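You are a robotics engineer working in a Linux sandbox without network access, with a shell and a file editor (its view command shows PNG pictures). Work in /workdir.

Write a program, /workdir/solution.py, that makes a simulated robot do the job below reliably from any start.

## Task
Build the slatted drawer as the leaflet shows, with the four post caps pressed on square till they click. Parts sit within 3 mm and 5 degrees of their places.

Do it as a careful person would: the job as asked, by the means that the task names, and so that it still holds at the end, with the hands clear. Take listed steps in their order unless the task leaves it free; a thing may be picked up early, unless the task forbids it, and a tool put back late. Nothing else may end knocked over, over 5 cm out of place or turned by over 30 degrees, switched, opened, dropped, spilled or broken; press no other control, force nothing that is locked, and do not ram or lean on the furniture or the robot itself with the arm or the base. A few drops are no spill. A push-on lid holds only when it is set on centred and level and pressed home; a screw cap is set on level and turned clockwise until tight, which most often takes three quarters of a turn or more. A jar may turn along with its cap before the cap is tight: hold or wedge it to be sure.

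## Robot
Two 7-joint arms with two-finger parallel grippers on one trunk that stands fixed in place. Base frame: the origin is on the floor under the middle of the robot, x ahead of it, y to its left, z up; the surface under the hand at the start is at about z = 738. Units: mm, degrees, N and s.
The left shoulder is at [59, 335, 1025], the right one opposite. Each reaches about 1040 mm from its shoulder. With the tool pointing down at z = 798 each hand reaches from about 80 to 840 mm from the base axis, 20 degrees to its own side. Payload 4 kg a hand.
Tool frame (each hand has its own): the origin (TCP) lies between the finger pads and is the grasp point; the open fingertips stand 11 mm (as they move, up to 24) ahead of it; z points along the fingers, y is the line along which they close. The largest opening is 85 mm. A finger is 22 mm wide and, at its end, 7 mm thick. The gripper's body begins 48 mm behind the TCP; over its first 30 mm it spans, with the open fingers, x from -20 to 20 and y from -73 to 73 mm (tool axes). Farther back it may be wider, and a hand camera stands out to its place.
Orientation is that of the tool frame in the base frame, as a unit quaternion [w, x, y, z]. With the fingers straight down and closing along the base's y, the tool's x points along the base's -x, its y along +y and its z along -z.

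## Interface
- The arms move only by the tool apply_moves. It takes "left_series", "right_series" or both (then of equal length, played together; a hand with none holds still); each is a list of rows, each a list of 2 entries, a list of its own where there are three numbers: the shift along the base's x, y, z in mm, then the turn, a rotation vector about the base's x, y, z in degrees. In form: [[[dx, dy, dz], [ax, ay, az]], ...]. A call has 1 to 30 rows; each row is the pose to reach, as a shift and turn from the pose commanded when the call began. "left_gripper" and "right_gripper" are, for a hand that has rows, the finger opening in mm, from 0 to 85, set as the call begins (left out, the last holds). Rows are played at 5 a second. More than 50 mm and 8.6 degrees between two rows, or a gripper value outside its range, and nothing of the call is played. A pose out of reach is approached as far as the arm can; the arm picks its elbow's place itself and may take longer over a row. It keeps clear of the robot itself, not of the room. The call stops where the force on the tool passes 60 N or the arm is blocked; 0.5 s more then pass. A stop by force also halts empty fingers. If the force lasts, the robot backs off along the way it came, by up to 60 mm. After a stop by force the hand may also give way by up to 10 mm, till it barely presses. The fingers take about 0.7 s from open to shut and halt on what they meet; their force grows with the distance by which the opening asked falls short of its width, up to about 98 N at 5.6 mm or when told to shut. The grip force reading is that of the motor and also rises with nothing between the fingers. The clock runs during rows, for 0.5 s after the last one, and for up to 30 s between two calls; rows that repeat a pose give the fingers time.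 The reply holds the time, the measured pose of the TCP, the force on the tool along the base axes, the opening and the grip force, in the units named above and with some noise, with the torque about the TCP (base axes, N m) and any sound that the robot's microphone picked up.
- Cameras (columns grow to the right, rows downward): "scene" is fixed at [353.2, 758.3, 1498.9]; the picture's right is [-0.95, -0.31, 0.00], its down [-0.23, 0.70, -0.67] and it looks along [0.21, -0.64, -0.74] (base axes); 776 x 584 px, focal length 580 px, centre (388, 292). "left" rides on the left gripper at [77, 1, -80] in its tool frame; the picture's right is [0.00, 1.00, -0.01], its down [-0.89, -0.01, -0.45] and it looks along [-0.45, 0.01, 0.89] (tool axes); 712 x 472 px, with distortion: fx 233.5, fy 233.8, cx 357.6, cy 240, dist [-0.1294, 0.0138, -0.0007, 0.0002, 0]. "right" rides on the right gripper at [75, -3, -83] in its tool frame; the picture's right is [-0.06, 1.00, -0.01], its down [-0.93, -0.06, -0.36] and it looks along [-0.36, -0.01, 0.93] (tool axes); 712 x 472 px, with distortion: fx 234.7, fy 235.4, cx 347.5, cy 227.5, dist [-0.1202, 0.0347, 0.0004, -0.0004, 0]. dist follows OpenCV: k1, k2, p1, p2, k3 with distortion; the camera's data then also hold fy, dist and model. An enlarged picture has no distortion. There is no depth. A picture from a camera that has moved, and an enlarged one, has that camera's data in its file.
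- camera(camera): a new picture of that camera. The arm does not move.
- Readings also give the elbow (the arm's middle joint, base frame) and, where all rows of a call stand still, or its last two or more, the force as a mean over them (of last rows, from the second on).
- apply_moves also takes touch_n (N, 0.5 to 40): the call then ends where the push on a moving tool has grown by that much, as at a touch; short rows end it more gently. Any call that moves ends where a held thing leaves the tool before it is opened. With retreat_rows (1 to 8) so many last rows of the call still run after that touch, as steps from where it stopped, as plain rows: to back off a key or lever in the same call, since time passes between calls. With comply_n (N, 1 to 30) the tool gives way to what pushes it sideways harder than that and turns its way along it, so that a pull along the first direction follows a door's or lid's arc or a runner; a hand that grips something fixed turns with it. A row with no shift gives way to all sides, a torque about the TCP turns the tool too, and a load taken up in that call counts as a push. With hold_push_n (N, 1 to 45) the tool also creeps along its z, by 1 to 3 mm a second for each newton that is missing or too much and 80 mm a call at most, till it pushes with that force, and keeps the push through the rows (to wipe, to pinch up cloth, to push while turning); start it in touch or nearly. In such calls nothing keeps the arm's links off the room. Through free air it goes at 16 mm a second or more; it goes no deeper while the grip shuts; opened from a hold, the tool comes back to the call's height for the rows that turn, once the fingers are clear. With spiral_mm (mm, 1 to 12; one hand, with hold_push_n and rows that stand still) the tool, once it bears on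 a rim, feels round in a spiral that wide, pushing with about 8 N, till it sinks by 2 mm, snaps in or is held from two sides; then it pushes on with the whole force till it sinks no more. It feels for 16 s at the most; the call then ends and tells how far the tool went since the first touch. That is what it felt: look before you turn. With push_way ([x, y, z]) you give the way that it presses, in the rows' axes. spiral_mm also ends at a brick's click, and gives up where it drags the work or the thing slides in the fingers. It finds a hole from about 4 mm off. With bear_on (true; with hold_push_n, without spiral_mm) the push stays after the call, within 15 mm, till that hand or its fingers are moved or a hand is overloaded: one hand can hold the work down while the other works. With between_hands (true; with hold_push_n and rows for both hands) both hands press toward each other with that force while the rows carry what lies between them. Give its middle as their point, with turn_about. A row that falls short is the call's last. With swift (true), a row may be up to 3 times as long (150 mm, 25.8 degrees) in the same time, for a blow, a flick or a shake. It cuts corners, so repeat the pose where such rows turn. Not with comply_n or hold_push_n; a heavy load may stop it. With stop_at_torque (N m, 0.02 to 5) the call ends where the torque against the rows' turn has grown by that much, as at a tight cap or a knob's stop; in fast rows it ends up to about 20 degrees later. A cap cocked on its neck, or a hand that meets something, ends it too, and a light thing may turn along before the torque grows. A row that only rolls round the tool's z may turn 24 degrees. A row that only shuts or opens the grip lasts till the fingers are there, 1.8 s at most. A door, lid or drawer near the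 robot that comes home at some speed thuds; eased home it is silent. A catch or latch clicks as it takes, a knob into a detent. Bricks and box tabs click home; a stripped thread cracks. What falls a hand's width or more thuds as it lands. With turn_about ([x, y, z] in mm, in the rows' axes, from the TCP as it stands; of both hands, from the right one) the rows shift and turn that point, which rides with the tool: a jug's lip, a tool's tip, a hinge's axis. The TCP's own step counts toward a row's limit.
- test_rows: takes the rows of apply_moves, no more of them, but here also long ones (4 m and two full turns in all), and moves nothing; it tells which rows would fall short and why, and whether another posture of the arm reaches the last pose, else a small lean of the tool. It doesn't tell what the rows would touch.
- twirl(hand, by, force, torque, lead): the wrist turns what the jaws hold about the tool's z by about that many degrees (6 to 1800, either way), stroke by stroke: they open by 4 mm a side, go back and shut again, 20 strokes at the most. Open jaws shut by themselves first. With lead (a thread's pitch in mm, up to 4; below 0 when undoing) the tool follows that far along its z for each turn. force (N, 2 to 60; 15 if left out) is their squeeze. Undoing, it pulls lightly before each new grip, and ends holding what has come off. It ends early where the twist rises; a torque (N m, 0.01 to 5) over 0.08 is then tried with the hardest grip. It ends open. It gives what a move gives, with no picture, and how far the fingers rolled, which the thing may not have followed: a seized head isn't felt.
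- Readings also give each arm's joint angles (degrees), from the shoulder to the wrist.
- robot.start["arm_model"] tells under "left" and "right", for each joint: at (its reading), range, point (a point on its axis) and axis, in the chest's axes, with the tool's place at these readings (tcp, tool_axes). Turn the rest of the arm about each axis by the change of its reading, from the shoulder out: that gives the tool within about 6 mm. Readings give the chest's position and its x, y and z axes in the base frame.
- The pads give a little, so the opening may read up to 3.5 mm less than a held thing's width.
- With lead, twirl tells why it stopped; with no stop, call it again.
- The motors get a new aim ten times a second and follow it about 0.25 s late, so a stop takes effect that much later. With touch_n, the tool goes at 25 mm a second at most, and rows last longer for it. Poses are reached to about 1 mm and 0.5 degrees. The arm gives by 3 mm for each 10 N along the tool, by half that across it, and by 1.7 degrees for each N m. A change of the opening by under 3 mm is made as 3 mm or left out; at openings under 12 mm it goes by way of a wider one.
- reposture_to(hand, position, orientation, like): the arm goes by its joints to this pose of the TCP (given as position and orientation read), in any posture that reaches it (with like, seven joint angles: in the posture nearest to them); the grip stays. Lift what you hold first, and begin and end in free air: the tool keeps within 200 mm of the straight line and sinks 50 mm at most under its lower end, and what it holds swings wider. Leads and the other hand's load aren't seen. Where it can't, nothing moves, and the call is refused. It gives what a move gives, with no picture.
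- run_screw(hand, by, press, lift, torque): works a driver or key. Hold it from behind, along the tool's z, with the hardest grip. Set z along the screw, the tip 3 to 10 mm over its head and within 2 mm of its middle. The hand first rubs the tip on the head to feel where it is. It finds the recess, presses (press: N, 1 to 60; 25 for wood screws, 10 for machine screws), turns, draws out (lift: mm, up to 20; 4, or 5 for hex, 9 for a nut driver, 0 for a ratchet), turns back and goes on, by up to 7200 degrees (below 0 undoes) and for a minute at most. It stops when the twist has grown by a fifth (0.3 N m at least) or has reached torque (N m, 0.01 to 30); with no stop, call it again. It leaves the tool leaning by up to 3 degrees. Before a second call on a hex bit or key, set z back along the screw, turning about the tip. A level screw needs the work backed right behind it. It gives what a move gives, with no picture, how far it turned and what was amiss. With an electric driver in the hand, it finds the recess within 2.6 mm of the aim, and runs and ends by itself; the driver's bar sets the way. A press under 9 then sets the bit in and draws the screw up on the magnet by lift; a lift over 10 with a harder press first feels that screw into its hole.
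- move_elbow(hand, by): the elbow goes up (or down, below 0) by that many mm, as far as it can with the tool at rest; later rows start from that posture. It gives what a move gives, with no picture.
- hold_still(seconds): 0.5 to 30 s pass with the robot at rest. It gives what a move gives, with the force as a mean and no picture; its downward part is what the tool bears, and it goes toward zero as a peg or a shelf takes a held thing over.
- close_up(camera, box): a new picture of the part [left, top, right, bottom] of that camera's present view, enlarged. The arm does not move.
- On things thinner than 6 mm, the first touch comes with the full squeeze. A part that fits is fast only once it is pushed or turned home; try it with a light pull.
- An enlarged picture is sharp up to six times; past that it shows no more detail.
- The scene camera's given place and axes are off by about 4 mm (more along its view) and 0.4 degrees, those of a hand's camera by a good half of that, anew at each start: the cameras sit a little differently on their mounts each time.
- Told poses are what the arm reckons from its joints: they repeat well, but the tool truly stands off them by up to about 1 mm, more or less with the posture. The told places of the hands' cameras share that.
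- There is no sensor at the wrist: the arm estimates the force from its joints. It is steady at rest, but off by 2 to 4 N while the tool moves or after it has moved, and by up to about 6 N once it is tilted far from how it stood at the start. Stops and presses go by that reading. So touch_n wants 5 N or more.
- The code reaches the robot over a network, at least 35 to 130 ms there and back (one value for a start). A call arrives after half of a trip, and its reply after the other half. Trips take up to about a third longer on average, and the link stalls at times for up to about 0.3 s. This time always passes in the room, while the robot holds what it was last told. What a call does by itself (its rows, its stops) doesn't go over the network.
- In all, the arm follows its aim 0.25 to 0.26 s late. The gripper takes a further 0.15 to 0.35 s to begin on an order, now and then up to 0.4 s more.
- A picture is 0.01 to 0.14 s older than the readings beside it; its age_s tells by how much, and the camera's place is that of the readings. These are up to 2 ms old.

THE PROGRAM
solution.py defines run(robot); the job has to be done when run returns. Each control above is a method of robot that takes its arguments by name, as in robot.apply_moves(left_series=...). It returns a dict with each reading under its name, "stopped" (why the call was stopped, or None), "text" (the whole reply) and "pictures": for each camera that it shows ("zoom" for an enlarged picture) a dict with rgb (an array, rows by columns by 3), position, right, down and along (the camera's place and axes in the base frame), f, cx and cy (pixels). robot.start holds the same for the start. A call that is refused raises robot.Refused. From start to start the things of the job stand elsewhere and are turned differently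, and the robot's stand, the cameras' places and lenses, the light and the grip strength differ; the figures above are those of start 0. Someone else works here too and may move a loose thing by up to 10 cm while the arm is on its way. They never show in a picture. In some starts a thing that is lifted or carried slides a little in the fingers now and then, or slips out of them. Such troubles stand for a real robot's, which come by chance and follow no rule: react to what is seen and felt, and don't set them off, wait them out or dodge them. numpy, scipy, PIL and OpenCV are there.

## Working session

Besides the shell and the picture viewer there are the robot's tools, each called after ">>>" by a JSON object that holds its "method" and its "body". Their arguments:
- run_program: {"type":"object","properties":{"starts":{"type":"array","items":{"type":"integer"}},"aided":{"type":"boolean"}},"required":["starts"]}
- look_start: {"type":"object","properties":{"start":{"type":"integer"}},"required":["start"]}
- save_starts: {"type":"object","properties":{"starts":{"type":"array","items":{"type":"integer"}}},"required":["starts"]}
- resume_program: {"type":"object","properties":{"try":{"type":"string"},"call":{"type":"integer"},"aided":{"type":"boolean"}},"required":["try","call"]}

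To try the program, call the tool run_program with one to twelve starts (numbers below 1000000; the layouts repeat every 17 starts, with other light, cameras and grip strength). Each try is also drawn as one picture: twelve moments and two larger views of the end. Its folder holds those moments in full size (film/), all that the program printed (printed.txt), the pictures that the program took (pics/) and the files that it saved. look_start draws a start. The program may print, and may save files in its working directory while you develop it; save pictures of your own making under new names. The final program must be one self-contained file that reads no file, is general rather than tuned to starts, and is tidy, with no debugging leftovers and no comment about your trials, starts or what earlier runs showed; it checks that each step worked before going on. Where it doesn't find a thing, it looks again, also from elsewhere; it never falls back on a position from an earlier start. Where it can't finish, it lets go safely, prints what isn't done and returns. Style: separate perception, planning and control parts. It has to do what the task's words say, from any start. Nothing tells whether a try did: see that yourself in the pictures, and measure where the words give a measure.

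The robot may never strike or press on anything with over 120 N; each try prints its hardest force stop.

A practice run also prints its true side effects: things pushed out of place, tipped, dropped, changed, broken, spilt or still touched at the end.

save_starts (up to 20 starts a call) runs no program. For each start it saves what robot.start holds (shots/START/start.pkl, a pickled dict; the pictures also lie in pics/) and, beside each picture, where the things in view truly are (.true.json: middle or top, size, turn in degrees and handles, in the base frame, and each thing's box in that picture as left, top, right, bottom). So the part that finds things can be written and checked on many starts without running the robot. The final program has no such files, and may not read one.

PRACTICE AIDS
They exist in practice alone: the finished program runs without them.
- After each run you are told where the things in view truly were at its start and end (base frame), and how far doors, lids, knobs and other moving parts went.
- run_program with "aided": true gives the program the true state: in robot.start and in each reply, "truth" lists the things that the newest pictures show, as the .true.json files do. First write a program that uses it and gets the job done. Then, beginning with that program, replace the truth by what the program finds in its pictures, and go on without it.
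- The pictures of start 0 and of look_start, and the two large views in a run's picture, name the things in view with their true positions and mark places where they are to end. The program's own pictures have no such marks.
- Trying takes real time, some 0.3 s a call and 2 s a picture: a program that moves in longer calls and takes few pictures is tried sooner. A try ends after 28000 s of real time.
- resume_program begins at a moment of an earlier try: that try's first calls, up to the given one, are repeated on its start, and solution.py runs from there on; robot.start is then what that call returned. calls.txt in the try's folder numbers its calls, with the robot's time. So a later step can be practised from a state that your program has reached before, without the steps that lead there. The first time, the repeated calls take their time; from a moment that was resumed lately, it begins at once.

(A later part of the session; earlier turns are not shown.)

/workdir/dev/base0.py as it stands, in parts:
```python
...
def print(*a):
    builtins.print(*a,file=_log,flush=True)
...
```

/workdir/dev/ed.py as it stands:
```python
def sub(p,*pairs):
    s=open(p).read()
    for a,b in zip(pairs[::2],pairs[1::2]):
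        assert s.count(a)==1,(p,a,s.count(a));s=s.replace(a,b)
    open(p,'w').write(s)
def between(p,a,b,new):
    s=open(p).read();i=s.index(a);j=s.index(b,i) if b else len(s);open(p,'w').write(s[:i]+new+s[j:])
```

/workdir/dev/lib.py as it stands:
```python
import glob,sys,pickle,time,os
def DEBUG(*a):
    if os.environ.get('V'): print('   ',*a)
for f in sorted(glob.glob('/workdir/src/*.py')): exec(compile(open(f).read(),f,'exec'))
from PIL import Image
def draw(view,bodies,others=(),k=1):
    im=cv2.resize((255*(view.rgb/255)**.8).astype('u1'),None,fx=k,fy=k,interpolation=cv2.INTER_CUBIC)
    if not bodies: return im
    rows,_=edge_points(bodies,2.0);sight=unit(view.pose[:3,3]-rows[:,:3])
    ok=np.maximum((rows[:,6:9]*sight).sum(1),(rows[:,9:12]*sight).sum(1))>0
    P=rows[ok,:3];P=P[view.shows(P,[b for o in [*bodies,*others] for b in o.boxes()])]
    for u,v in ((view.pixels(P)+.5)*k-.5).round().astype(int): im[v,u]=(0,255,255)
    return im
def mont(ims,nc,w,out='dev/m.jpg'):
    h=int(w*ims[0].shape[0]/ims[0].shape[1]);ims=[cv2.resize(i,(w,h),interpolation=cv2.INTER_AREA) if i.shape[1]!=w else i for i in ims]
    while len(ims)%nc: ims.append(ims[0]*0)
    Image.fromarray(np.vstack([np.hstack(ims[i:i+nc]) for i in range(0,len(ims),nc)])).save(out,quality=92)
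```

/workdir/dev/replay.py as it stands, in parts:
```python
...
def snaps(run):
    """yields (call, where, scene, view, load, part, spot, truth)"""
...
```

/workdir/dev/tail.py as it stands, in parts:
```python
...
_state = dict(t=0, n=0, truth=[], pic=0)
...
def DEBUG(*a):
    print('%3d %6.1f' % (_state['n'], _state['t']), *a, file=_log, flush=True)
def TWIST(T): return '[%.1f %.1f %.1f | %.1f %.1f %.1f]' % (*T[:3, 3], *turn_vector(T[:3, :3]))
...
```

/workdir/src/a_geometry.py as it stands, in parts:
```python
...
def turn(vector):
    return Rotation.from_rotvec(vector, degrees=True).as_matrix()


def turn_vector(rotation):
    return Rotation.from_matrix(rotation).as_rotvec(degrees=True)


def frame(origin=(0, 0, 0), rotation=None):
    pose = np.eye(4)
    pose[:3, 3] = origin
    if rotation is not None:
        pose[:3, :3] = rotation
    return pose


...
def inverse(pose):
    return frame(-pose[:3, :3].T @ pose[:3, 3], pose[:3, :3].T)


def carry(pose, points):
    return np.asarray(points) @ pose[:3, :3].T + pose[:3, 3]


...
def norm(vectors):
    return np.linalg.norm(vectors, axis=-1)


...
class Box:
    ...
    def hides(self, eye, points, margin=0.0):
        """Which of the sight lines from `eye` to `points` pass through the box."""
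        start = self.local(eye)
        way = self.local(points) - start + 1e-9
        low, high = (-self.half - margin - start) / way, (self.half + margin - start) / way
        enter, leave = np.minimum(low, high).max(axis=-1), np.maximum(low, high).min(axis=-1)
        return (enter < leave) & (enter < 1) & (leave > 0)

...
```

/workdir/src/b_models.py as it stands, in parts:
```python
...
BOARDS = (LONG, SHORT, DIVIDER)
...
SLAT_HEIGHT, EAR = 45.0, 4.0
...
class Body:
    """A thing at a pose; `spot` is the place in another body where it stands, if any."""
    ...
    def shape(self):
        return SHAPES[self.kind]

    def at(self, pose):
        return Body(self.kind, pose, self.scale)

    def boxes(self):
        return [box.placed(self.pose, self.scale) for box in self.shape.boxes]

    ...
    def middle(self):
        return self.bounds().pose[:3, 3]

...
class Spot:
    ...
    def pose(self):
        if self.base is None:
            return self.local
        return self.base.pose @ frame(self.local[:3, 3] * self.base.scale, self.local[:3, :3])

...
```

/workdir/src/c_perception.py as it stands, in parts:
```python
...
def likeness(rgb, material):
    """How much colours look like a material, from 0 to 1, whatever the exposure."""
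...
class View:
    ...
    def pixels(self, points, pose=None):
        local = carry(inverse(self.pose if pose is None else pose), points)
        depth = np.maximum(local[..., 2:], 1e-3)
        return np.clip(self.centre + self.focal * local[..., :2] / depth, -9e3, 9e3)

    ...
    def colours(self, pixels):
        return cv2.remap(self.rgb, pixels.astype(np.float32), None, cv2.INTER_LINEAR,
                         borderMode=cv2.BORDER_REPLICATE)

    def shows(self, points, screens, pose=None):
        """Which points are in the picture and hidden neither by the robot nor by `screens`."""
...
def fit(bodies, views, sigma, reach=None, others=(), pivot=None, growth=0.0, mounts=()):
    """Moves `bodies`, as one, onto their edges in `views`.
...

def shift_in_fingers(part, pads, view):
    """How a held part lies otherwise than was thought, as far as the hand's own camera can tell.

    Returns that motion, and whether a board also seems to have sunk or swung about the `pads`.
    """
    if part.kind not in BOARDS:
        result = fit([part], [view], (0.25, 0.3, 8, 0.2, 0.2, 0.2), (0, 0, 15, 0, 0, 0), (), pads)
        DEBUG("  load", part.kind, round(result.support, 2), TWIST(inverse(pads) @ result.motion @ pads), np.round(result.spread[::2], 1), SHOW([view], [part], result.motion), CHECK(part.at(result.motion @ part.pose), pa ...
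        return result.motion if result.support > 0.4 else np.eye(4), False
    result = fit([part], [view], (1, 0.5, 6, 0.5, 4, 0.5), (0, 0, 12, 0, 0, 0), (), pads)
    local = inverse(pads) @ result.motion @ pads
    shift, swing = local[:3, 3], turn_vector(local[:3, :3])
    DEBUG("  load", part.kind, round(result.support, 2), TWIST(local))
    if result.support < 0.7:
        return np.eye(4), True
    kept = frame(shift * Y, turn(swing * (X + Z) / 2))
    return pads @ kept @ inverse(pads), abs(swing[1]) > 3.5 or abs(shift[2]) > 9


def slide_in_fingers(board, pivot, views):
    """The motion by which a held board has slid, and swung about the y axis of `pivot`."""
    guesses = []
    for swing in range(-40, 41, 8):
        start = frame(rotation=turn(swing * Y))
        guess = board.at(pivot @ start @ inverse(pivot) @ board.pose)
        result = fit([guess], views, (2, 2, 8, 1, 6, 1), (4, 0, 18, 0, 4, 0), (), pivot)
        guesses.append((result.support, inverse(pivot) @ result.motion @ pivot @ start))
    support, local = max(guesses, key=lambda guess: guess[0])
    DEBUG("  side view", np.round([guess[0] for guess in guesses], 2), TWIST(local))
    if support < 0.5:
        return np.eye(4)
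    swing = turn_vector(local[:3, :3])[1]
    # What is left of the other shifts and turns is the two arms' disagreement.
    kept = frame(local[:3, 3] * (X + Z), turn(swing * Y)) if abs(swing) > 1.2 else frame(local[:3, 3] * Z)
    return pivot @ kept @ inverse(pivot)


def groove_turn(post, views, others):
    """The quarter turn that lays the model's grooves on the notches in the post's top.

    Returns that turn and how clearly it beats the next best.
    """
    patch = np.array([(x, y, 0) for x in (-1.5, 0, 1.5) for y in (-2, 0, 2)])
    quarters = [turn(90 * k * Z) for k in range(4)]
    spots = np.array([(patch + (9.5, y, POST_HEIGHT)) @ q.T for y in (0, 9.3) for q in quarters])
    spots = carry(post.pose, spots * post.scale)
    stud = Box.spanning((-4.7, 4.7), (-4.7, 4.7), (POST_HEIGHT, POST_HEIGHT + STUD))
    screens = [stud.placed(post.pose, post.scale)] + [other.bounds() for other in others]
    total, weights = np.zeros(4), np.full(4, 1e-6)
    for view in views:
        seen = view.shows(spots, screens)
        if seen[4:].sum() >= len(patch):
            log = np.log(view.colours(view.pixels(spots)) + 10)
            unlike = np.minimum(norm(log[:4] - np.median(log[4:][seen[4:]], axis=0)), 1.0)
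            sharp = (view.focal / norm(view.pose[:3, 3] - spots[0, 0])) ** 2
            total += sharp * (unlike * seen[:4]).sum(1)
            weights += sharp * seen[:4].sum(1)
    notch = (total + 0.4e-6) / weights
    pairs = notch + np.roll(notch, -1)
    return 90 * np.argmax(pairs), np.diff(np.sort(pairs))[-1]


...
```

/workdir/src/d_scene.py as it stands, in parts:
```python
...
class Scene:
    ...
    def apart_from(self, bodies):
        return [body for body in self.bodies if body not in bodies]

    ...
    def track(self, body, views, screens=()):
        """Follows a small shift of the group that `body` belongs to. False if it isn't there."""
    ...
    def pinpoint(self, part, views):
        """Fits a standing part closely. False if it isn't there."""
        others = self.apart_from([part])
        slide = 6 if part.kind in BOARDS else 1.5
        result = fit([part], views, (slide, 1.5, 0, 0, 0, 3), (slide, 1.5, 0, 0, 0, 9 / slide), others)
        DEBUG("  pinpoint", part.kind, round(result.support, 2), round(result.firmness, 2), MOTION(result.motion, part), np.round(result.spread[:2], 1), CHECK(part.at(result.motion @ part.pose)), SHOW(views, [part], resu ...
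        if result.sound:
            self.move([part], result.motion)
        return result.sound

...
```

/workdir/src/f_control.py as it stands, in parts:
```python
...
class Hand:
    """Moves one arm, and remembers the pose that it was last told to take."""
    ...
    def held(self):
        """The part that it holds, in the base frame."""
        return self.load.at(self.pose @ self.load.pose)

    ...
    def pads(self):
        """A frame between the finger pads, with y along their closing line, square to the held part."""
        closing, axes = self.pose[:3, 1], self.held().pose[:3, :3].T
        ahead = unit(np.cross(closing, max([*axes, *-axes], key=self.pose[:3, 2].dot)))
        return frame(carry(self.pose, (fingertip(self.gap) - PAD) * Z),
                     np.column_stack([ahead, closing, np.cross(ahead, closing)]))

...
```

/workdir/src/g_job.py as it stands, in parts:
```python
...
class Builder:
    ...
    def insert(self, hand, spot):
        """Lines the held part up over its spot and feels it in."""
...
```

```bash
cd /workdir && sed -n 1,30p src/a_geometry.py; sed -n 1,232p src/b_models.py
```

```text
"""Builds the slatted drawer: four posts, two rings of slats, the divider and four caps.

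Sections: geometry, models, perception, planning, control, and the job itself.
Lengths are in mm, angles in degrees, forces in N; poses are 4x4 matrices in the base frame.
"""
import itertools
import re
from collections import Counter
from contextlib import suppress
from dataclasses import dataclass, field, replace
from functools import cache

import cv2
import numpy as np
from scipy.optimize import linear_sum_assignment
from scipy.spatial.transform import Rotation

# ======================================================================================
# Geometry
# ======================================================================================

X, Y, Z = np.eye(3)
FINGERS_DOWN = np.diag([1.0, -1.0, -1.0])
CORNER_SIGNS = np.array(list(itertools.product((-1, 1), repeat=3)))


def turn(vector):
    return Rotation.from_rotvec(vector, degrees=True).as_matrix()




# ======================================================================================
# Models: the kit at its nominal size (a start scales all of it by one factor), the gripper
# ======================================================================================

BOTTOM, POST, LONG, SHORT, DIVIDER, CAP = (
    "drawer bottom", "corner post", "long slat", "short slat", "divider", "post cap")
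LEAFLET, HOLDER, LONG_RACK, SHORT_RACK = "leaflet", "post holder", "long rack", "short rack"
POST_FOOT = "post's tenon"
KIT = {POST: 4, DIVIDER: 1, LONG: 4, SHORT: 4, CAP: 4}
BOARDS = (LONG, SHORT, DIVIDER)
FIXTURE_FOR = {POST: HOLDER, LONG: LONG_RACK, SHORT: SHORT_RACK, DIVIDER: SHORT_RACK}

PLATE = 18.0                # thickness of the bottom and of the post holder
SOCKET = (116.0, 71.0)      # a socket's middle, from the bottom's middle
POST_HEIGHT, TENON, STUD = 90.7, 14.0, 8.0
SLAT_HEIGHT, EAR = 45.0, 4.0
DIVIDER_HEIGHT, TAB = 75.0, 12.0
CAP_HEIGHT = 14.0
RACK_FLOOR, RACK_HEIGHT, RACK_PITCH = 16.0, 28.0, 34.0
HOLDER_FLOOR, HOLDER_PITCH = 6.0, 58.0
LEAFLET_SLOPE = 60.0
REST_HEIGHT = {POST: HOLDER_FLOOR + TENON, DIVIDER: RACK_FLOOR + TAB, LONG: RACK_FLOOR - EAR,
               SHORT: RACK_FLOOR - EAR, CAP: 0.0}      # of a part's origin, as the kit is laid out


@dataclass
class Edge:
    """A convex edge between two faces, rounded with `radius`."""
    start: np.ndarray
    end: np.ndarray
    normals: tuple
    radius: float


@dataclass
class Shape:
    material: str
    boxes: list
    edges: list = field(default_factory=list)
    symmetry: float = 180.0     # the smallest turn about z that leaves the shape as it is


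def rectangle(half_x, half_y, x=0.0, y=0.0):
    return [(x + i * half_x, y + j * half_y) for i, j in ((1, -1), (1, 1), (-1, 1), (-1, -1))]


def rim_edges(outline, level, facing, radius, axes=np.eye(3)):
    """The edges round a flat face, given by its anticlockwise outline (clockwise for a hole)."""
    corners = [np.array([*corner, level]) @ axes for corner in outline]
    return [Edge(a, b, (facing * axes[2], unit(np.cross(b - a, axes[2]))), radius)
            for a, b in zip(corners, corners[1:] + corners[:1])]


def prism_edges(outline, low, high, radius, axes=np.eye(3)):
    under = rim_edges(outline, low, -1, radius, axes)
    over = rim_edges(outline, high, 1, radius, axes)
    sides = [(under[i - 1].normals[1], under[i].normals[1]) for i in range(len(outline))]
    return under + over + [Edge(a.start, b.start, normals, radius)
                           for a, b, normals in zip(under, over, sides)
                           if np.cross(*normals) @ axes[2] > 0]


def block_shape(material, half_x, half_y, low, high, radius=1.0, symmetry=180.0):
    return Shape(material, [Box.spanning((-half_x, half_x), (-half_y, half_y), (low, high))],
                 prism_edges(rectangle(half_x, half_y), low, high, radius), symmetry)


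def board_shape(material, right_half, blocks):
    """An 8 mm board in the x-z plane, from the right half of its outline, bottom to top."""
    outline = right_half + [(-x, z) for x, z in reversed(right_half)]
    return Shape(material, [Box.spanning(xs, (-4, 4), zs) for xs, zs in blocks],
                 prism_edges(outline, -4, 4, 1.0, np.array([X, Z, -Y])))


def slat_shape(length):
    end, neck, top = length / 2, length / 2 - 14, SLAT_HEIGHT
    return board_shape(
        "wood", [(neck, EAR), (neck, 0), (end, 0), (end, top), (neck, top), (neck, top - EAR)],
        [((-end, end), (EAR, top - EAR)), ((neck, end), (0, top)), ((-end, -neck), (0, top))])


def post_shape():
    """Stands on its shoulder at z = 0, with grooves toward +x and +y."""
    side, floor, lip, tall = 13, 6, 4.4, (0, POST_HEIGHT)
    outline = [(side, -side), (side, -lip), (floor, -lip), (floor, lip), (side, lip), (side, side),
               (lip, side), (lip, floor), (-lip, floor), (-lip, side), (-side, side), (-side, -side)]
    blocks = [((-side, floor), (-side, floor), tall), ((-side, side), (-side, -lip), tall),
              ((-side, -lip), (-side, side), tall), ((lip, side), (lip, side), tall),
              ((-4, 4), (-4, 4), (0, POST_HEIGHT + STUD)), ((-7, 7), (-7, 7), (-TENON, 0))]
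    return Shape("red", [Box.spanning(*block) for block in blocks],
                 prism_edges(outline, *tall, 0.9), 360.0)


def bottom_shape():
    """Its top face is at z = 0; the holes show at the foot of their 1 mm chamfers."""
    holes = [rectangle(7.25, 7.25, x, y) for x, y in rectangle(*SOCKET)] + [rectangle(4.3, 40.3)]
    edges = prism_edges(rectangle(130, 85), -PLATE, 0, 1.0)
    for hole in holes:
        edges += rim_edges(hole[::-1], -1, 1, 0.0)
    return Shape("wood", [Box.spanning((-130, 130), (-85, 85), (-PLATE, -1))], edges)


SHAPES = {
    BOTTOM: bottom_shape(),
    POST: post_shape(),
    POST_FOOT: block_shape("pale", 7, 7, -TENON, 2),
    LONG: slat_shape(216.6),
    SHORT: slat_shape(126.6),
    DIVIDER: board_shape("green", [(40, -TAB), (40, 0), (64.6, 0), (64.6, DIVIDER_HEIGHT)],
                         [((-64.6, 64.6), (0, DIVIDER_HEIGHT)), ((-40, 40), (-TAB, 10))]),
    CAP: block_shape("black", 15, 15, 0, CAP_HEIGHT, 2.0, 90.0),
    HOLDER: block_shape("wood", 115, 35, 0, PLATE),
    LONG_RACK: block_shape("brown", 37, 2 * RACK_PITCH, 0, RACK_HEIGHT),
    SHORT_RACK: block_shape("brown", 37, 2.5 * RACK_PITCH, 0, RACK_HEIGHT),
    LEAFLET: Shape("white", [Box.spanning((0, 305), (-205, 205), (-120, 0))],
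                   rim_edges(rectangle(150, 205, 150), 0, 1, 0.0), 360.0),
}


@dataclass(eq=False)
class Body:
    """A thing at a pose; `spot` is the place in another body where it stands, if any."""
    kind: str
    pose: np.ndarray
    scale: float
    spot: object = None

    @property
    def base(self):
        return self.spot.base if self.spot else None

    @property
    def shape(self):
        return SHAPES[self.kind]

    def at(self, pose):
        return Body(self.kind, pose, self.scale)

    def boxes(self):
        return [box.placed(self.pose, self.scale) for box in self.shape.boxes]

    def bounds(self):
        low = np.min([box.pose[:3, 3] - box.half for box in self.shape.boxes], axis=0)
        high = np.max([box.pose[:3, 3] + box.half for box in self.shape.boxes], axis=0)
        return Box.spanning(*zip(low, high)).placed(self.pose, self.scale)

    def core(self):
        """The box that is left without tenon, stud, tab and ears."""
        box = Box.spanning((-13, 13), (-13, 13), (0, POST_HEIGHT)) if self.kind == POST else self.shape.boxes[0]
        return box.placed(self.pose, self.scale)

    def turned(self, vector):
        """The same thing, turned about the middle of its core."""
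        core = self.core().pose
        return self.at(core @ frame(rotation=turn(vector)) @ inverse(core) @ self.pose)

    def uppermost(self):
        """The normal of the face that lies uppermost."""
        return max([*self.pose[:3, :3].T, *-self.pose[:3, :3].T], key=Z.dot)

    def levelled(self):
        up = self.uppermost()
        return self.turned(self.pose[:3, :3].T @ unit(np.cross(up, Z)) * angle_between(up, Z))

    def ways_up(self):
        """A slat is the same with either edge up."""
        return [self, self.turned(180 * X)] if self.kind in (LONG, SHORT) else [self]

    def coincides(self, other):
        """Whether two sightings are of one and the same thing."""
        return self.kind == other.kind and self.core().distance(other.middle()) < 3.5

    def tilt(self):
        return angle_between(self.pose[:3, 2], Z)

    def middle(self):
        return self.bounds().pose[:3, 3]

    def foot(self):
        return self.bounds().corners()[:, 2].min()

    def top(self):
        return self.bounds().corners()[:, 2].max()


@dataclass(eq=False)
class Spot:
    """A place for a part, in the frame of `base`; the last `depth` mm of the way are a fit."""
    kind: str
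    base: Body
    local: np.ndarray
    depth: float

    @property
    def pose(self):
        if self.base is None:
            return self.local
        return self.base.pose @ frame(self.local[:3, 3] * self.base.scale, self.local[:3, :3])

    def turns(self, step):
        return [Spot(self.kind, self.base, self.local @ upright(0, 0, 0, yaw), self.depth)
                for yaw in np.arange(0, 360, step)]


def building_steps(bottom):
    """The leaflet's steps, each a list of the seats that it fills."""
    x, y = SOCKET
    corners = [(-x, -y, 0), (x, -y, 90), (x, y, 180), (-x, y, 270)]
    sides = [(LONG, 0, -y, 0), (LONG, 0, y, 0), (SHORT, -x, 0, 90), (SHORT, x, 0, 90)]
    return [[Spot(POST, bottom, upright(x, y, 0, yaw), TENON) for x, y, yaw in corners],
            *([Spot(kind, bottom, upright(x, y, z, yaw), POST_HEIGHT - z) for kind, x, y, yaw in sides]
              for z in (0, SLAT_HEIGHT)),
            [Spot(DIVIDER, bottom, upright(0, 0, 0, 90), 2 * SLAT_HEIGHT + TAB)],
            [Spot(CAP, bottom, upright(x, y, POST_HEIGHT), STUD) for x, y, _ in corners]]


def slots_of(fixture, kind):
    """The places in the holder or in a rack where a part can stand."""
    if fixture.kind == HOLDER:
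        places = [(HOLDER_PITCH * (i - 1.5), 0) for i in range(4)]
    else:
        count = 4 if fixture.kind == LONG_RACK else 5
        places = [(0, RACK_PITCH * (i - (count - 1) / 2)) for i in range(count)]
    return [Spot(kind, fixture, upright(x, y, REST_HEIGHT[kind]), TENON) for x, y in places]


def fingertip(gap):
    """How far the fingertips stand ahead of the TCP at an opening."""
    return 24 - 13 * (np.clip(gap, 0, 85) / 85) ** 2.7
```

```bash
cd /workdir && python3 - <<'E'
import sys; sys.path.insert(0,'dev')
from ed import *
sub('src/a_geometry.py','from contextlib import suppress\n','from contextlib import suppress\nfrom copy import copy\n')
sub('src/b_models.py','SLAT_HEIGHT, EAR = 45.0, 4.0','SLAT_HEIGHT, EAR, EAR_LENGTH = 45.0, 4.0, 14.0','length / 2 - 14,','length / 2 - EAR_LENGTH,')
sub('src/c_perception.py','''def shift_in_fingers(''','''def fit_lengthwise(board, views, sigma, reach, others=(), pivot=None):
    """Fits a board from three starts along its length, as one side of an ear can pass for the other."""
    fits = []
    for along in (0, -EAR_LENGTH, EAR_LENGTH):
        start = frame(along * board.scale * board.pose[:3, 0])
        result = fit([board.at(start @ board.pose)], views, sigma, reach, others, pivot)
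        fits.append(replace(result, motion=result.motion @ start))
    DEBUG("  lengthwise", *["%.2f/%.2f@%.1f" % (r.support, r.firmness, (inverse(board.pose) @ r.motion @ board.pose)[0, 3]) for r in fits])
    return max(fits, key=lambda result: result.support + result.firmness + 0.03 * (result is fits[0]))


def shift_in_fingers(''')
between('src/c_perception.py','def slide_in_fingers','def groove_turn','''def slide_in_fingers(board, pivot, views):
    """The motion by which a held board has slid, and swung about the y axis of `pivot`."""
    guesses = []
    for swing in range(-40, 41, 8):
        start = pivot @ frame(rotation=turn(swing * Y)) @ inverse(pivot)
        result = fit([board.at(start @ board.pose)], views, (2, 2, 8, 1, 6, 1), (4, 0, 18, 0, 4, 0), (), pivot)
        guesses.append((result.support, result.motion @ start))
    start = max(guesses, key=lambda guess: guess[0])[1]
    result = fit_lengthwise(board.at(start @ board.pose), views, (7, 1, 2, 0.5, 2, 0.5), (7, 0, 0, 0, 0, 0))
    local = inverse(pivot) @ result.motion @ start @ pivot
    DEBUG("  side view", np.round([guess[0] for guess in guesses], 2), round(result.support, 2), TWIST(local))
    if result.support < 0.5:
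        return np.eye(4)
    shift, swing = local[:3, 3], turn_vector(local[:3, :3])[1]
    # Smaller shifts and swings, and those that the pads don't allow, are the two arms' disagreement.
    kept = frame(shift * (X + Z), turn(swing * Y)) if abs(swing) > 1.2 or abs(shift[0]) > 3 else frame(shift * Z)
    return pivot @ kept @ inverse(pivot)


''')
sub('src/d_scene.py','''        slide = 6 if part.kind in BOARDS else 1.5
        result = fit([part], views, (slide, 1.5, 0, 0, 0, 3), (slide, 1.5, 0, 0, 0, 9 / slide), others)
''','''        slide, method = (7, fit_lengthwise) if part.kind in BOARDS else (1.5, fit_alone)
        result = method(part, views, (slide, 1.5, 0, 0, 0, 3), (slide, 1.5, 0, 0, 0, 9 / slide), others)
''')
sub('src/d_scene.py','''        slide, method = (7, fit_lengthwise) if part.kind in BOARDS else (1.5, fit_alone)
        result = method(part, views, (slide, 1.5, 0, 0, 0, 3), (slide, 1.5, 0, 0, 0, 9 / slide), others)
''','''        if part.kind in BOARDS:
            result = fit_lengthwise(part, views, (7, 1.5, 0, 0, 0, 3), (7, 1.5, 0, 0, 0, 1.5), others)
        else:
            result = fit([part], views, (1.5, 1.5, 0, 0, 0, 3), (1.5, 1.5, 0, 0, 0, 6), others)
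''')
E
cat > dev/t26.py <<'E'
# offline: pinpoint of boards and side views, against truth; also from starts that are 13 mm off
exec(open('/workdir/dev/replay.py').read())
import io
def err(body):
    T=[t for t in _state['truth'] if t['name']==body.kind]
    if not T: return np.nan
    t=min(T,key=lambda t:norm(body.middle()-t['centre']));return (body.middle()-t['centre'])@body.pose[:3,0]
out=[]
for run in sorted(os.path.basename(p) for g in sys.argv[1:] for p in glob.glob('runs/'+g)):
    n=0
    for s in snaps(run):
        if s.where[0]=='seize' and s.part.kind in BOARDS:
            v=s.mk();s.S.track(s.part,[v]);p0=s.part.pose;E=[]
            for off in (0,np.random.choice([-1,1])*np.random.uniform(6,18)):
                _log=io.StringIO();s.part.pose=p0@frame(off*X);s.S.pinpoint(s.part,[v]);E.append(err(s.part))
                if abs(E[-1])>2.2: print(run,s.i,s.part.kind,round(off),round(E[-1],1),_log.getvalue().split('\n')[0][12:])
            out.append(E)
        if s.where[0]=='examine' and n<4:
            n+=1;side='left' if s.side=='right' else 'right';c,l,tool,gap=s.raw['hands'][side]
            h=Hand.__new__(Hand);h.side=side;x,y,z,w=Rotation.from_matrix(tool[:3,:3]).as_quat();h.reply={side+'_position':tool[:3,3],side+'_orientation':[w,x,y,z],side+'_finger_gap':gap};h.load=Body(*l,s.S.scale)
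            v=s.mk();v.blinds+=h.boxes();b=h.held();_log=io.StringIO();m=slide_in_fingers(b,h.pads(),[v])
            print(' side',run,s.i,b.kind,round(err(b),1),'->',round(err(b.at(m@b.pose)),1),_log.getvalue().split('\n')[0][24:])
out=np.array(out);print(len(out),np.nanstd(out,0),np.nanmax(np.abs(out),0))
E
OMP_NUM_THREADS=1 timeout 570 python3 dev/t26.py '025*'
```

```text
 side 025_start213 194 long slat -0.6 -> -0.6 0.98/0.97@0.0 0.81/0.29@-14.7 0.74/0.31@12.8
 side 025_start214 239 short slat 0.7 -> 0.7 0.98/0.98@-0.0 0.69/0.58@-12.3 0.66/0.20@12.9
 side 025_start216 152 short slat -1.6 -> -1.6 0.98/0.91@0.0 0.66/0.13@-13.4 0.74/0.74@13.4
 side 025_start216 261 long slat 1.1 -> 1.1 0.91/0.91@-0.3 0.92/0.90@-13.7 0.76/0.11@12.5
025_start217 182 long slat 8 7.7  lengthwise 0.93/0.01@0.3 0.97/0.02@-12.6 0.89/0.00@12.9
025_start218 171 divider 0 2.4  lengthwise 0.99/0.89@-0.4 0.98/0.85@-0.5 0.89/0.00@13.0
025_start218 171 divider -8 2.4  lengthwise 0.98/0.86@7.3 0.90/0.13@-0.8 0.98/0.90@7.4
 side 025_start218 216 long slat 0.7 -> 0.7 0.98/0.93@-0.0 0.82/0.49@-12.5 0.79/0.52@13.9
 side 025_start219 145 short slat 14.9 -> 0.8 0.65/0.44@1.7 0.95/0.82@-12.7 0.49/0.07@8.7
 side 025_start219 155 short slat 15.2 -> 1.1 0.66/0.41@0.9 0.96/0.82@-12.5 0.48/0.03@14.6
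 side 025_start219 165 short slat 12.9 -> 1.0 0.67/0.48@1.0 0.95/0.79@-13.3 0.44/0.06@17.8
 side 025_start219 175 short slat 15.3 -> 0.5 0.67/0.49@-0.4 0.97/0.93@-14.0 0.46/0.11@15.6
025_start219 426 short slat 0 13.6  lengthwise 0.89/0.71@-0.9 0.93/0.40@-13.9 0.81/0.38@16.8
025_start219 426 short slat -15 13.6  lengthwise 0.94/0.41@1.3 0.95/0.14@-13.0 0.89/0.70@14.3
 side 025_start220 151 short slat -0.3 -> -0.3 0.98/0.98@-0.0 0.65/0.44@-15.1 0.65/0.24@14.7
 side 025_start220 179 short slat -0.9 -> -0.9 0.99/0.99@0.0 0.67/0.48@-14.3 0.69/0.26@16.1
 side 025_start220 301 divider -0.8 -> -0.8 0.99/0.99@-0.0 0.59/0.23@-8.8 0.47/0.02@14.8
90 [1.5951267  1.78296673] [13.56220026 13.5560739 ]
```

```bash
cd /workdir && cat > dev/t27.py <<'E'
exec(open('/workdir/dev/replay.py').read())
ims=[]
def cr(v,b,k=2,w=300,h=950):
    im=draw(v,[b],(),k);u=int(v.pixels(b.middle())[0]*k);c=np.zeros((h,w,3),'u1');im=im[:h,max(u-w//2,0):][:,:w];c[:im.shape[0],:im.shape[1]]=im;return c
for run,i in (('025_start219',426),('025_start217',182),('025_start216',261)):
  for s in snaps(run):
    if s.i==i:
        v=s.mk()
        if s.where[0]=='seize':
            s.S.track(s.part,[v]);b=s.part;print(np.round(inverse(b.pose)@s.tool,1)[:3])
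        else:
            side='left' if s.side=='right' else 'right';c,l,tool,gap=s.raw['hands'][side];b=Body(l[0],tool@l[1],s.S.scale)
        for a in (0,-14):
            g=b.at(b.pose@frame(a*X));r=fit([g],[v],(7,1.5,3*(s.where[0]!='seize'),0,0,3),(7,1.5,5*(s.where[0]!='seize'),0,0,1.5),s.S.apart_from([b]));ims.append(cr(v,g.at(r.motion@g.pose)));print(r.support,r.firmness,r.spread[0])
mont(ims,6,300)
E
OMP_NUM_THREADS=1 python3 dev/t27.py
```

```text
[[ 1.  -0.   0.2 -2. ]
 [-0.  -1.   0.   0.1]
 [ 0.2 -0.  -1.  95.9]]
0.8865007642530734 0.7060264214296095 0.3328888904558223
0.9382504576865458 0.4142342480250453 0.4259947858493517
[[ 0.9 -0.   0.3 -5. ]
 [ 0.  -1.  -0.   0. ]
 [ 0.3  0.  -0.9 92.2]]
0.9808801097797412 0.9804989555471342 0.39868841655625453
0.9945737634709987 0.7321614152534928 0.45222286364272896
0.8763874025042471 0.8763874025042471 0.9579026147993015
0.8648250482495651 0.8648250482495651 0.9453167453211052
```

View /workdir/dev/m.jpg

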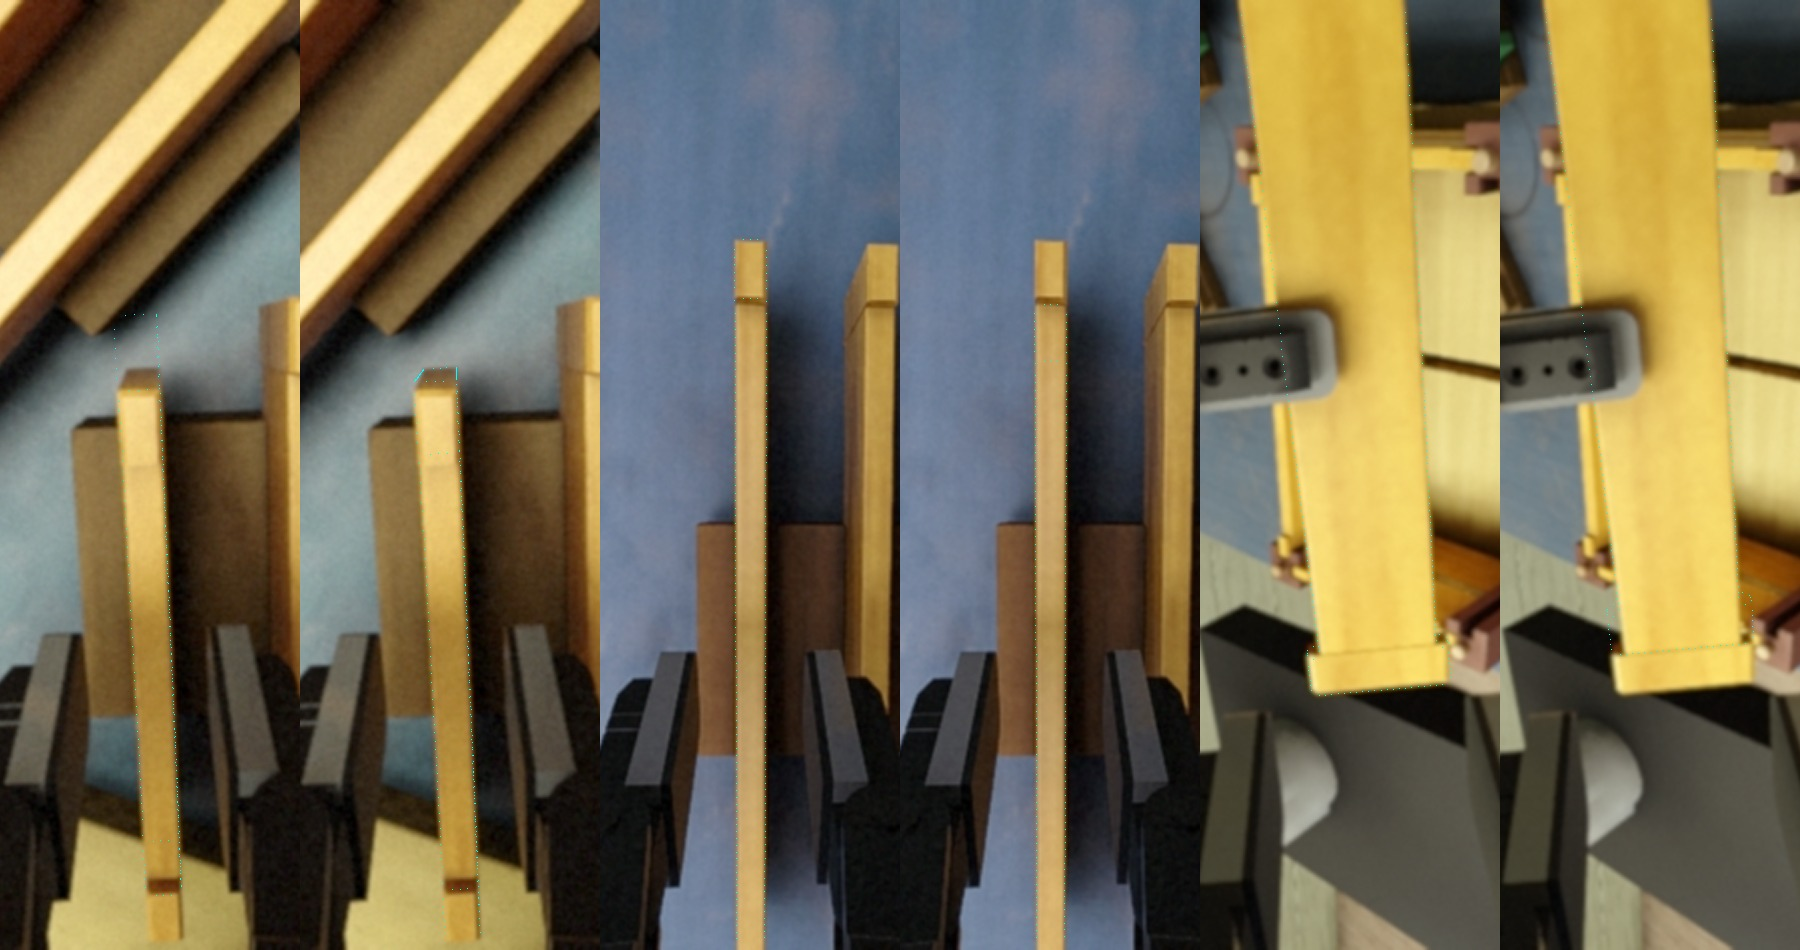

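```bash
cd /workdir && python3 - <<'E'
import sys; sys.path.insert(0,'dev')
from ed import *
between('src/c_perception.py','def fit_lengthwise','def shift_in_fingers','''def colour_ends(board, view):
    """At how many of a board's two ends its colour is seen to stop; fractions where unclear."""
    core, eye, count = board.core(), view.pose[:3, 3], 0.0
    for side in (1, -1):
        points = carry(core.pose, np.array([(side * (core.half[0] + past), 0, height * core.half[2])
                                            for past in (-9, -6, -3, 3, 6, 9) for height in (-0.9, 0, 0.9)]))
        seen = view.shows(points, [])
        inside = np.any([box.hides(eye, 3 * points - 2 * eye) for box in board.boxes()], axis=0)
        like = likeness(view.colours(view.pixels(points)[None])[0], board.shape.material)
        if (seen & inside).any() and (seen & ~inside).any():
            count += max(like[seen & inside].mean() - like[seen & ~inside].mean(), 0)
    return count


def fit_lengthwise(board, views, sigma, reach, others=()):
    """Fits a board from three starts along its length, as one side of an ear can pass for the other."""
    options = []
    for along in (0, -EAR_LENGTH, EAR_LENGTH):
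        start = frame(along * board.scale * board.pose[:3, 0])
        result = fit([board.at(start @ board.pose)], views, sigma, reach, others)
        result.motion = result.motion @ start
        ends = max(colour_ends(board.at(result.motion @ board.pose), view) for view in views)
        options.append((result.support + result.firmness + ends - 0.1 * bool(along), result))
    DEBUG("  lengthwise", *["%.2f=%.2f/%.2f@%.1f" % (m, r.support, r.firmness, (inverse(board.pose) @ r.motion @ board.pose)[0, 3]) for m, r in options])
    return max(options, key=lambda option: option[0])[1]


''')
sub('dev/t26.py',"if abs(E[-1])>2.2: print","L=_log.getvalue().split('\\n')[0].split()[3:];M=sorted([(float(t.split('=')[0]),float(t.split('@')[1])) for t in L])[::-1];mg=min([M[0][0]-m for m,x in M if abs(x-M[0][1])>4]+[9])\n                if abs(E[-1])>2.2 or mg<.4: print")
E
(OMP_NUM_THREADS=1 timeout 570 python3 dev/t26.py '025*' | cut -c1-150 > /tmp/a.txt &  OMP_NUM_THREADS=1 timeout 570 python3 dev/t26.py '017*' | cut -c1-150 > /tmp/b.txt; wait); cat /tmp/a.txt; grep -v side /tmp/b.txt; grep side /tmp/b.txt | awk '{for(i=1;i<NF;i++) if($i=="->" && ($(i+1)>2 || $(i+1)<-2)) print}'; grep -c side /tmp/b.txt
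```

```text
 side 025_start213 194 long slat -0.6 -> -0.6 3.62=0.98/0.97@0.0 1.04=0.81/0.29@-14.7 0.95=0.74/0.31@12.8
 side 025_start214 239 short slat 0.7 -> 0.7 3.15=0.98/0.98@-0.0 1.17=0.69/0.58@-12.3 0.78=0.66/0.20@12.9
025_start215 141 short slat 0 -1.6  lengthwise 2.95=1.00/0.99@-0.0 2.60=0.91/0.45@-6.7 1.37=0.90/0.57@13.4
025_start215 208 short slat 0 -1.3  lengthwise 2.90=0.99/0.97@-0.1 2.67=0.91/0.50@-7.2 1.35=0.90/0.55@13.3
 side 025_start216 152 short slat -1.6 -> -1.6 3.43=0.98/0.91@0.0 0.69=0.66/0.13@-13.4 1.39=0.74/0.74@13.4
 side 025_start216 261 long slat 1.1 -> 1.1 2.41=0.91/0.91@-0.3 1.72=0.92/0.90@-13.7 1.12=0.76/0.11@12.5
025_start217 182 long slat -9 -9.7  lengthwise 1.15=0.98/0.17@1.0 0.95=0.98/0.07@-13.9 1.78=0.95/0.06@13.8
025_start218 171 divider 0 2.4  lengthwise 3.87=0.99/0.89@-0.4 3.70=0.98/0.85@-0.5 0.90=0.89/0.00@13.0
025_start218 171 divider 10 2.4  lengthwise 1.71=0.92/0.19@-3.3 3.74=0.98/0.88@-10.0 0.69=0.79/0.00@13.0
 side 025_start218 216 long slat 0.7 -> 0.7 3.36=0.98/0.93@-0.0 1.72=0.82/0.49@-12.5 1.20=0.79/0.52@13.9
 side 025_start219 145 short slat 14.9 -> 0.8 1.09=0.65/0.44@1.7 2.68=0.95/0.82@-12.7 0.46=0.49/0.07@8.7
 side 025_start219 155 short slat 15.2 -> 1.1 1.07=0.66/0.41@0.9 2.58=0.96/0.82@-12.5 0.41=0.48/0.03@14.6
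 side 025_start219 165 short slat 12.9 -> 1.0 1.15=0.67/0.48@1.0 2.66=0.95/0.79@-13.3 0.40=0.44/0.06@17.8
 side 025_start219 175 short slat 15.3 -> 0.5 1.16=0.67/0.49@-0.4 2.94=0.97/0.93@-14.0 0.47=0.46/0.11@15.6
025_start219 855 short slat 0 0.1  lengthwise 2.65=0.96/0.69@0.1 1.31=0.83/0.45@-14.0 2.27=0.88/0.55@13.6
 side 025_start220 151 short slat -0.3 -> -0.3 3.66=0.98/0.98@-0.0 0.98=0.65/0.44@-15.1 0.80=0.65/0.24@14.7
 side 025_start220 179 short slat -0.9 -> -0.9 3.75=0.99/0.99@0.0 1.05=0.67/0.48@-14.3 0.85=0.69/0.26@16.1
 side 025_start220 301 divider -0.8 -> -0.8 3.98=0.99/0.99@-0.0 1.05=0.59/0.23@-8.8 0.39=0.47/0.02@14.8
90 [0.70871802 1.23437258] [2.41731608 9.73915928]
017_start13 206 long slat 8 8.7  lengthwise 1.47=0.94/0.00@0.4 1.29=0.97/0.17@-13.0 0.90=0.89/0.04@13.4
017_start13 249 long slat 0 -0.4  lengthwise 2.82=0.98/0.98@0.0 2.46=0.97/0.59@-12.6 1.34=0.92/0.41@12.7
017_start13 263 divider 17 17.2  lengthwise 0.82=0.82/0.00@0.0 2.01=0.93/0.00@-13.2 0.65=0.72/0.00@13.2
017_start13 371 long slat 8 8.2  lengthwise 1.59=0.93/0.00@0.1 1.60=0.97/0.23@-11.5 0.95=0.89/0.03@11.4
017_start2 220 long slat 0 -0.6  lengthwise 1.96=0.98/0.98@0.5 1.49=0.96/0.63@-15.5 1.62=0.98/0.74@15.3
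017_start2 220 long slat -15 -0.6  lengthwise 1.59=0.96/0.63@-0.7 0.88=0.91/0.08@-13.7 1.86=0.98/0.98@15.3
017_start2 234 long slat 0 0.0  lengthwise 2.00=1.00/1.00@0.5 1.59=0.96/0.73@-14.2 1.61=0.99/0.72@15.5
017_start2 234 long slat -10 0.1  lengthwise 1.71=0.97/0.74@-4.0 1.02=0.93/0.18@-14.1 1.90=1.00/1.00@10.7
017_start2 387 long slat 0 -0.1  lengthwise 1.99=0.99/0.99@0.2 1.47=0.94/0.63@-14.5 1.62=0.99/0.73@15.2
017_start2 387 long slat 14 -0.1  lengthwise 1.72=0.99/0.73@1.4 1.89=0.99/0.99@-13.5 0.91=0.98/0.03@15.2
017_start2 400 long slat 0 -0.4  lengthwise 1.98=0.99/0.99@0.5 1.49=0.96/0.63@-14.3 1.62=0.98/0.74@15.7
017_start2 400 long slat 11 -0.4  lengthwise 1.72=0.98/0.74@4.2 1.87=0.99/0.98@-11.0 0.88=0.98/0.00@14.8
75 [0.49943279 2.44211639] [ 1.11238399 17.23206311]
 side 017_start8 457 divider -3.6 -> -3.6 3.95=0.99/0.99@0.0 0.79=0.58/0.31@-17.0 1.00=0.56/0.12@8.9
12
```

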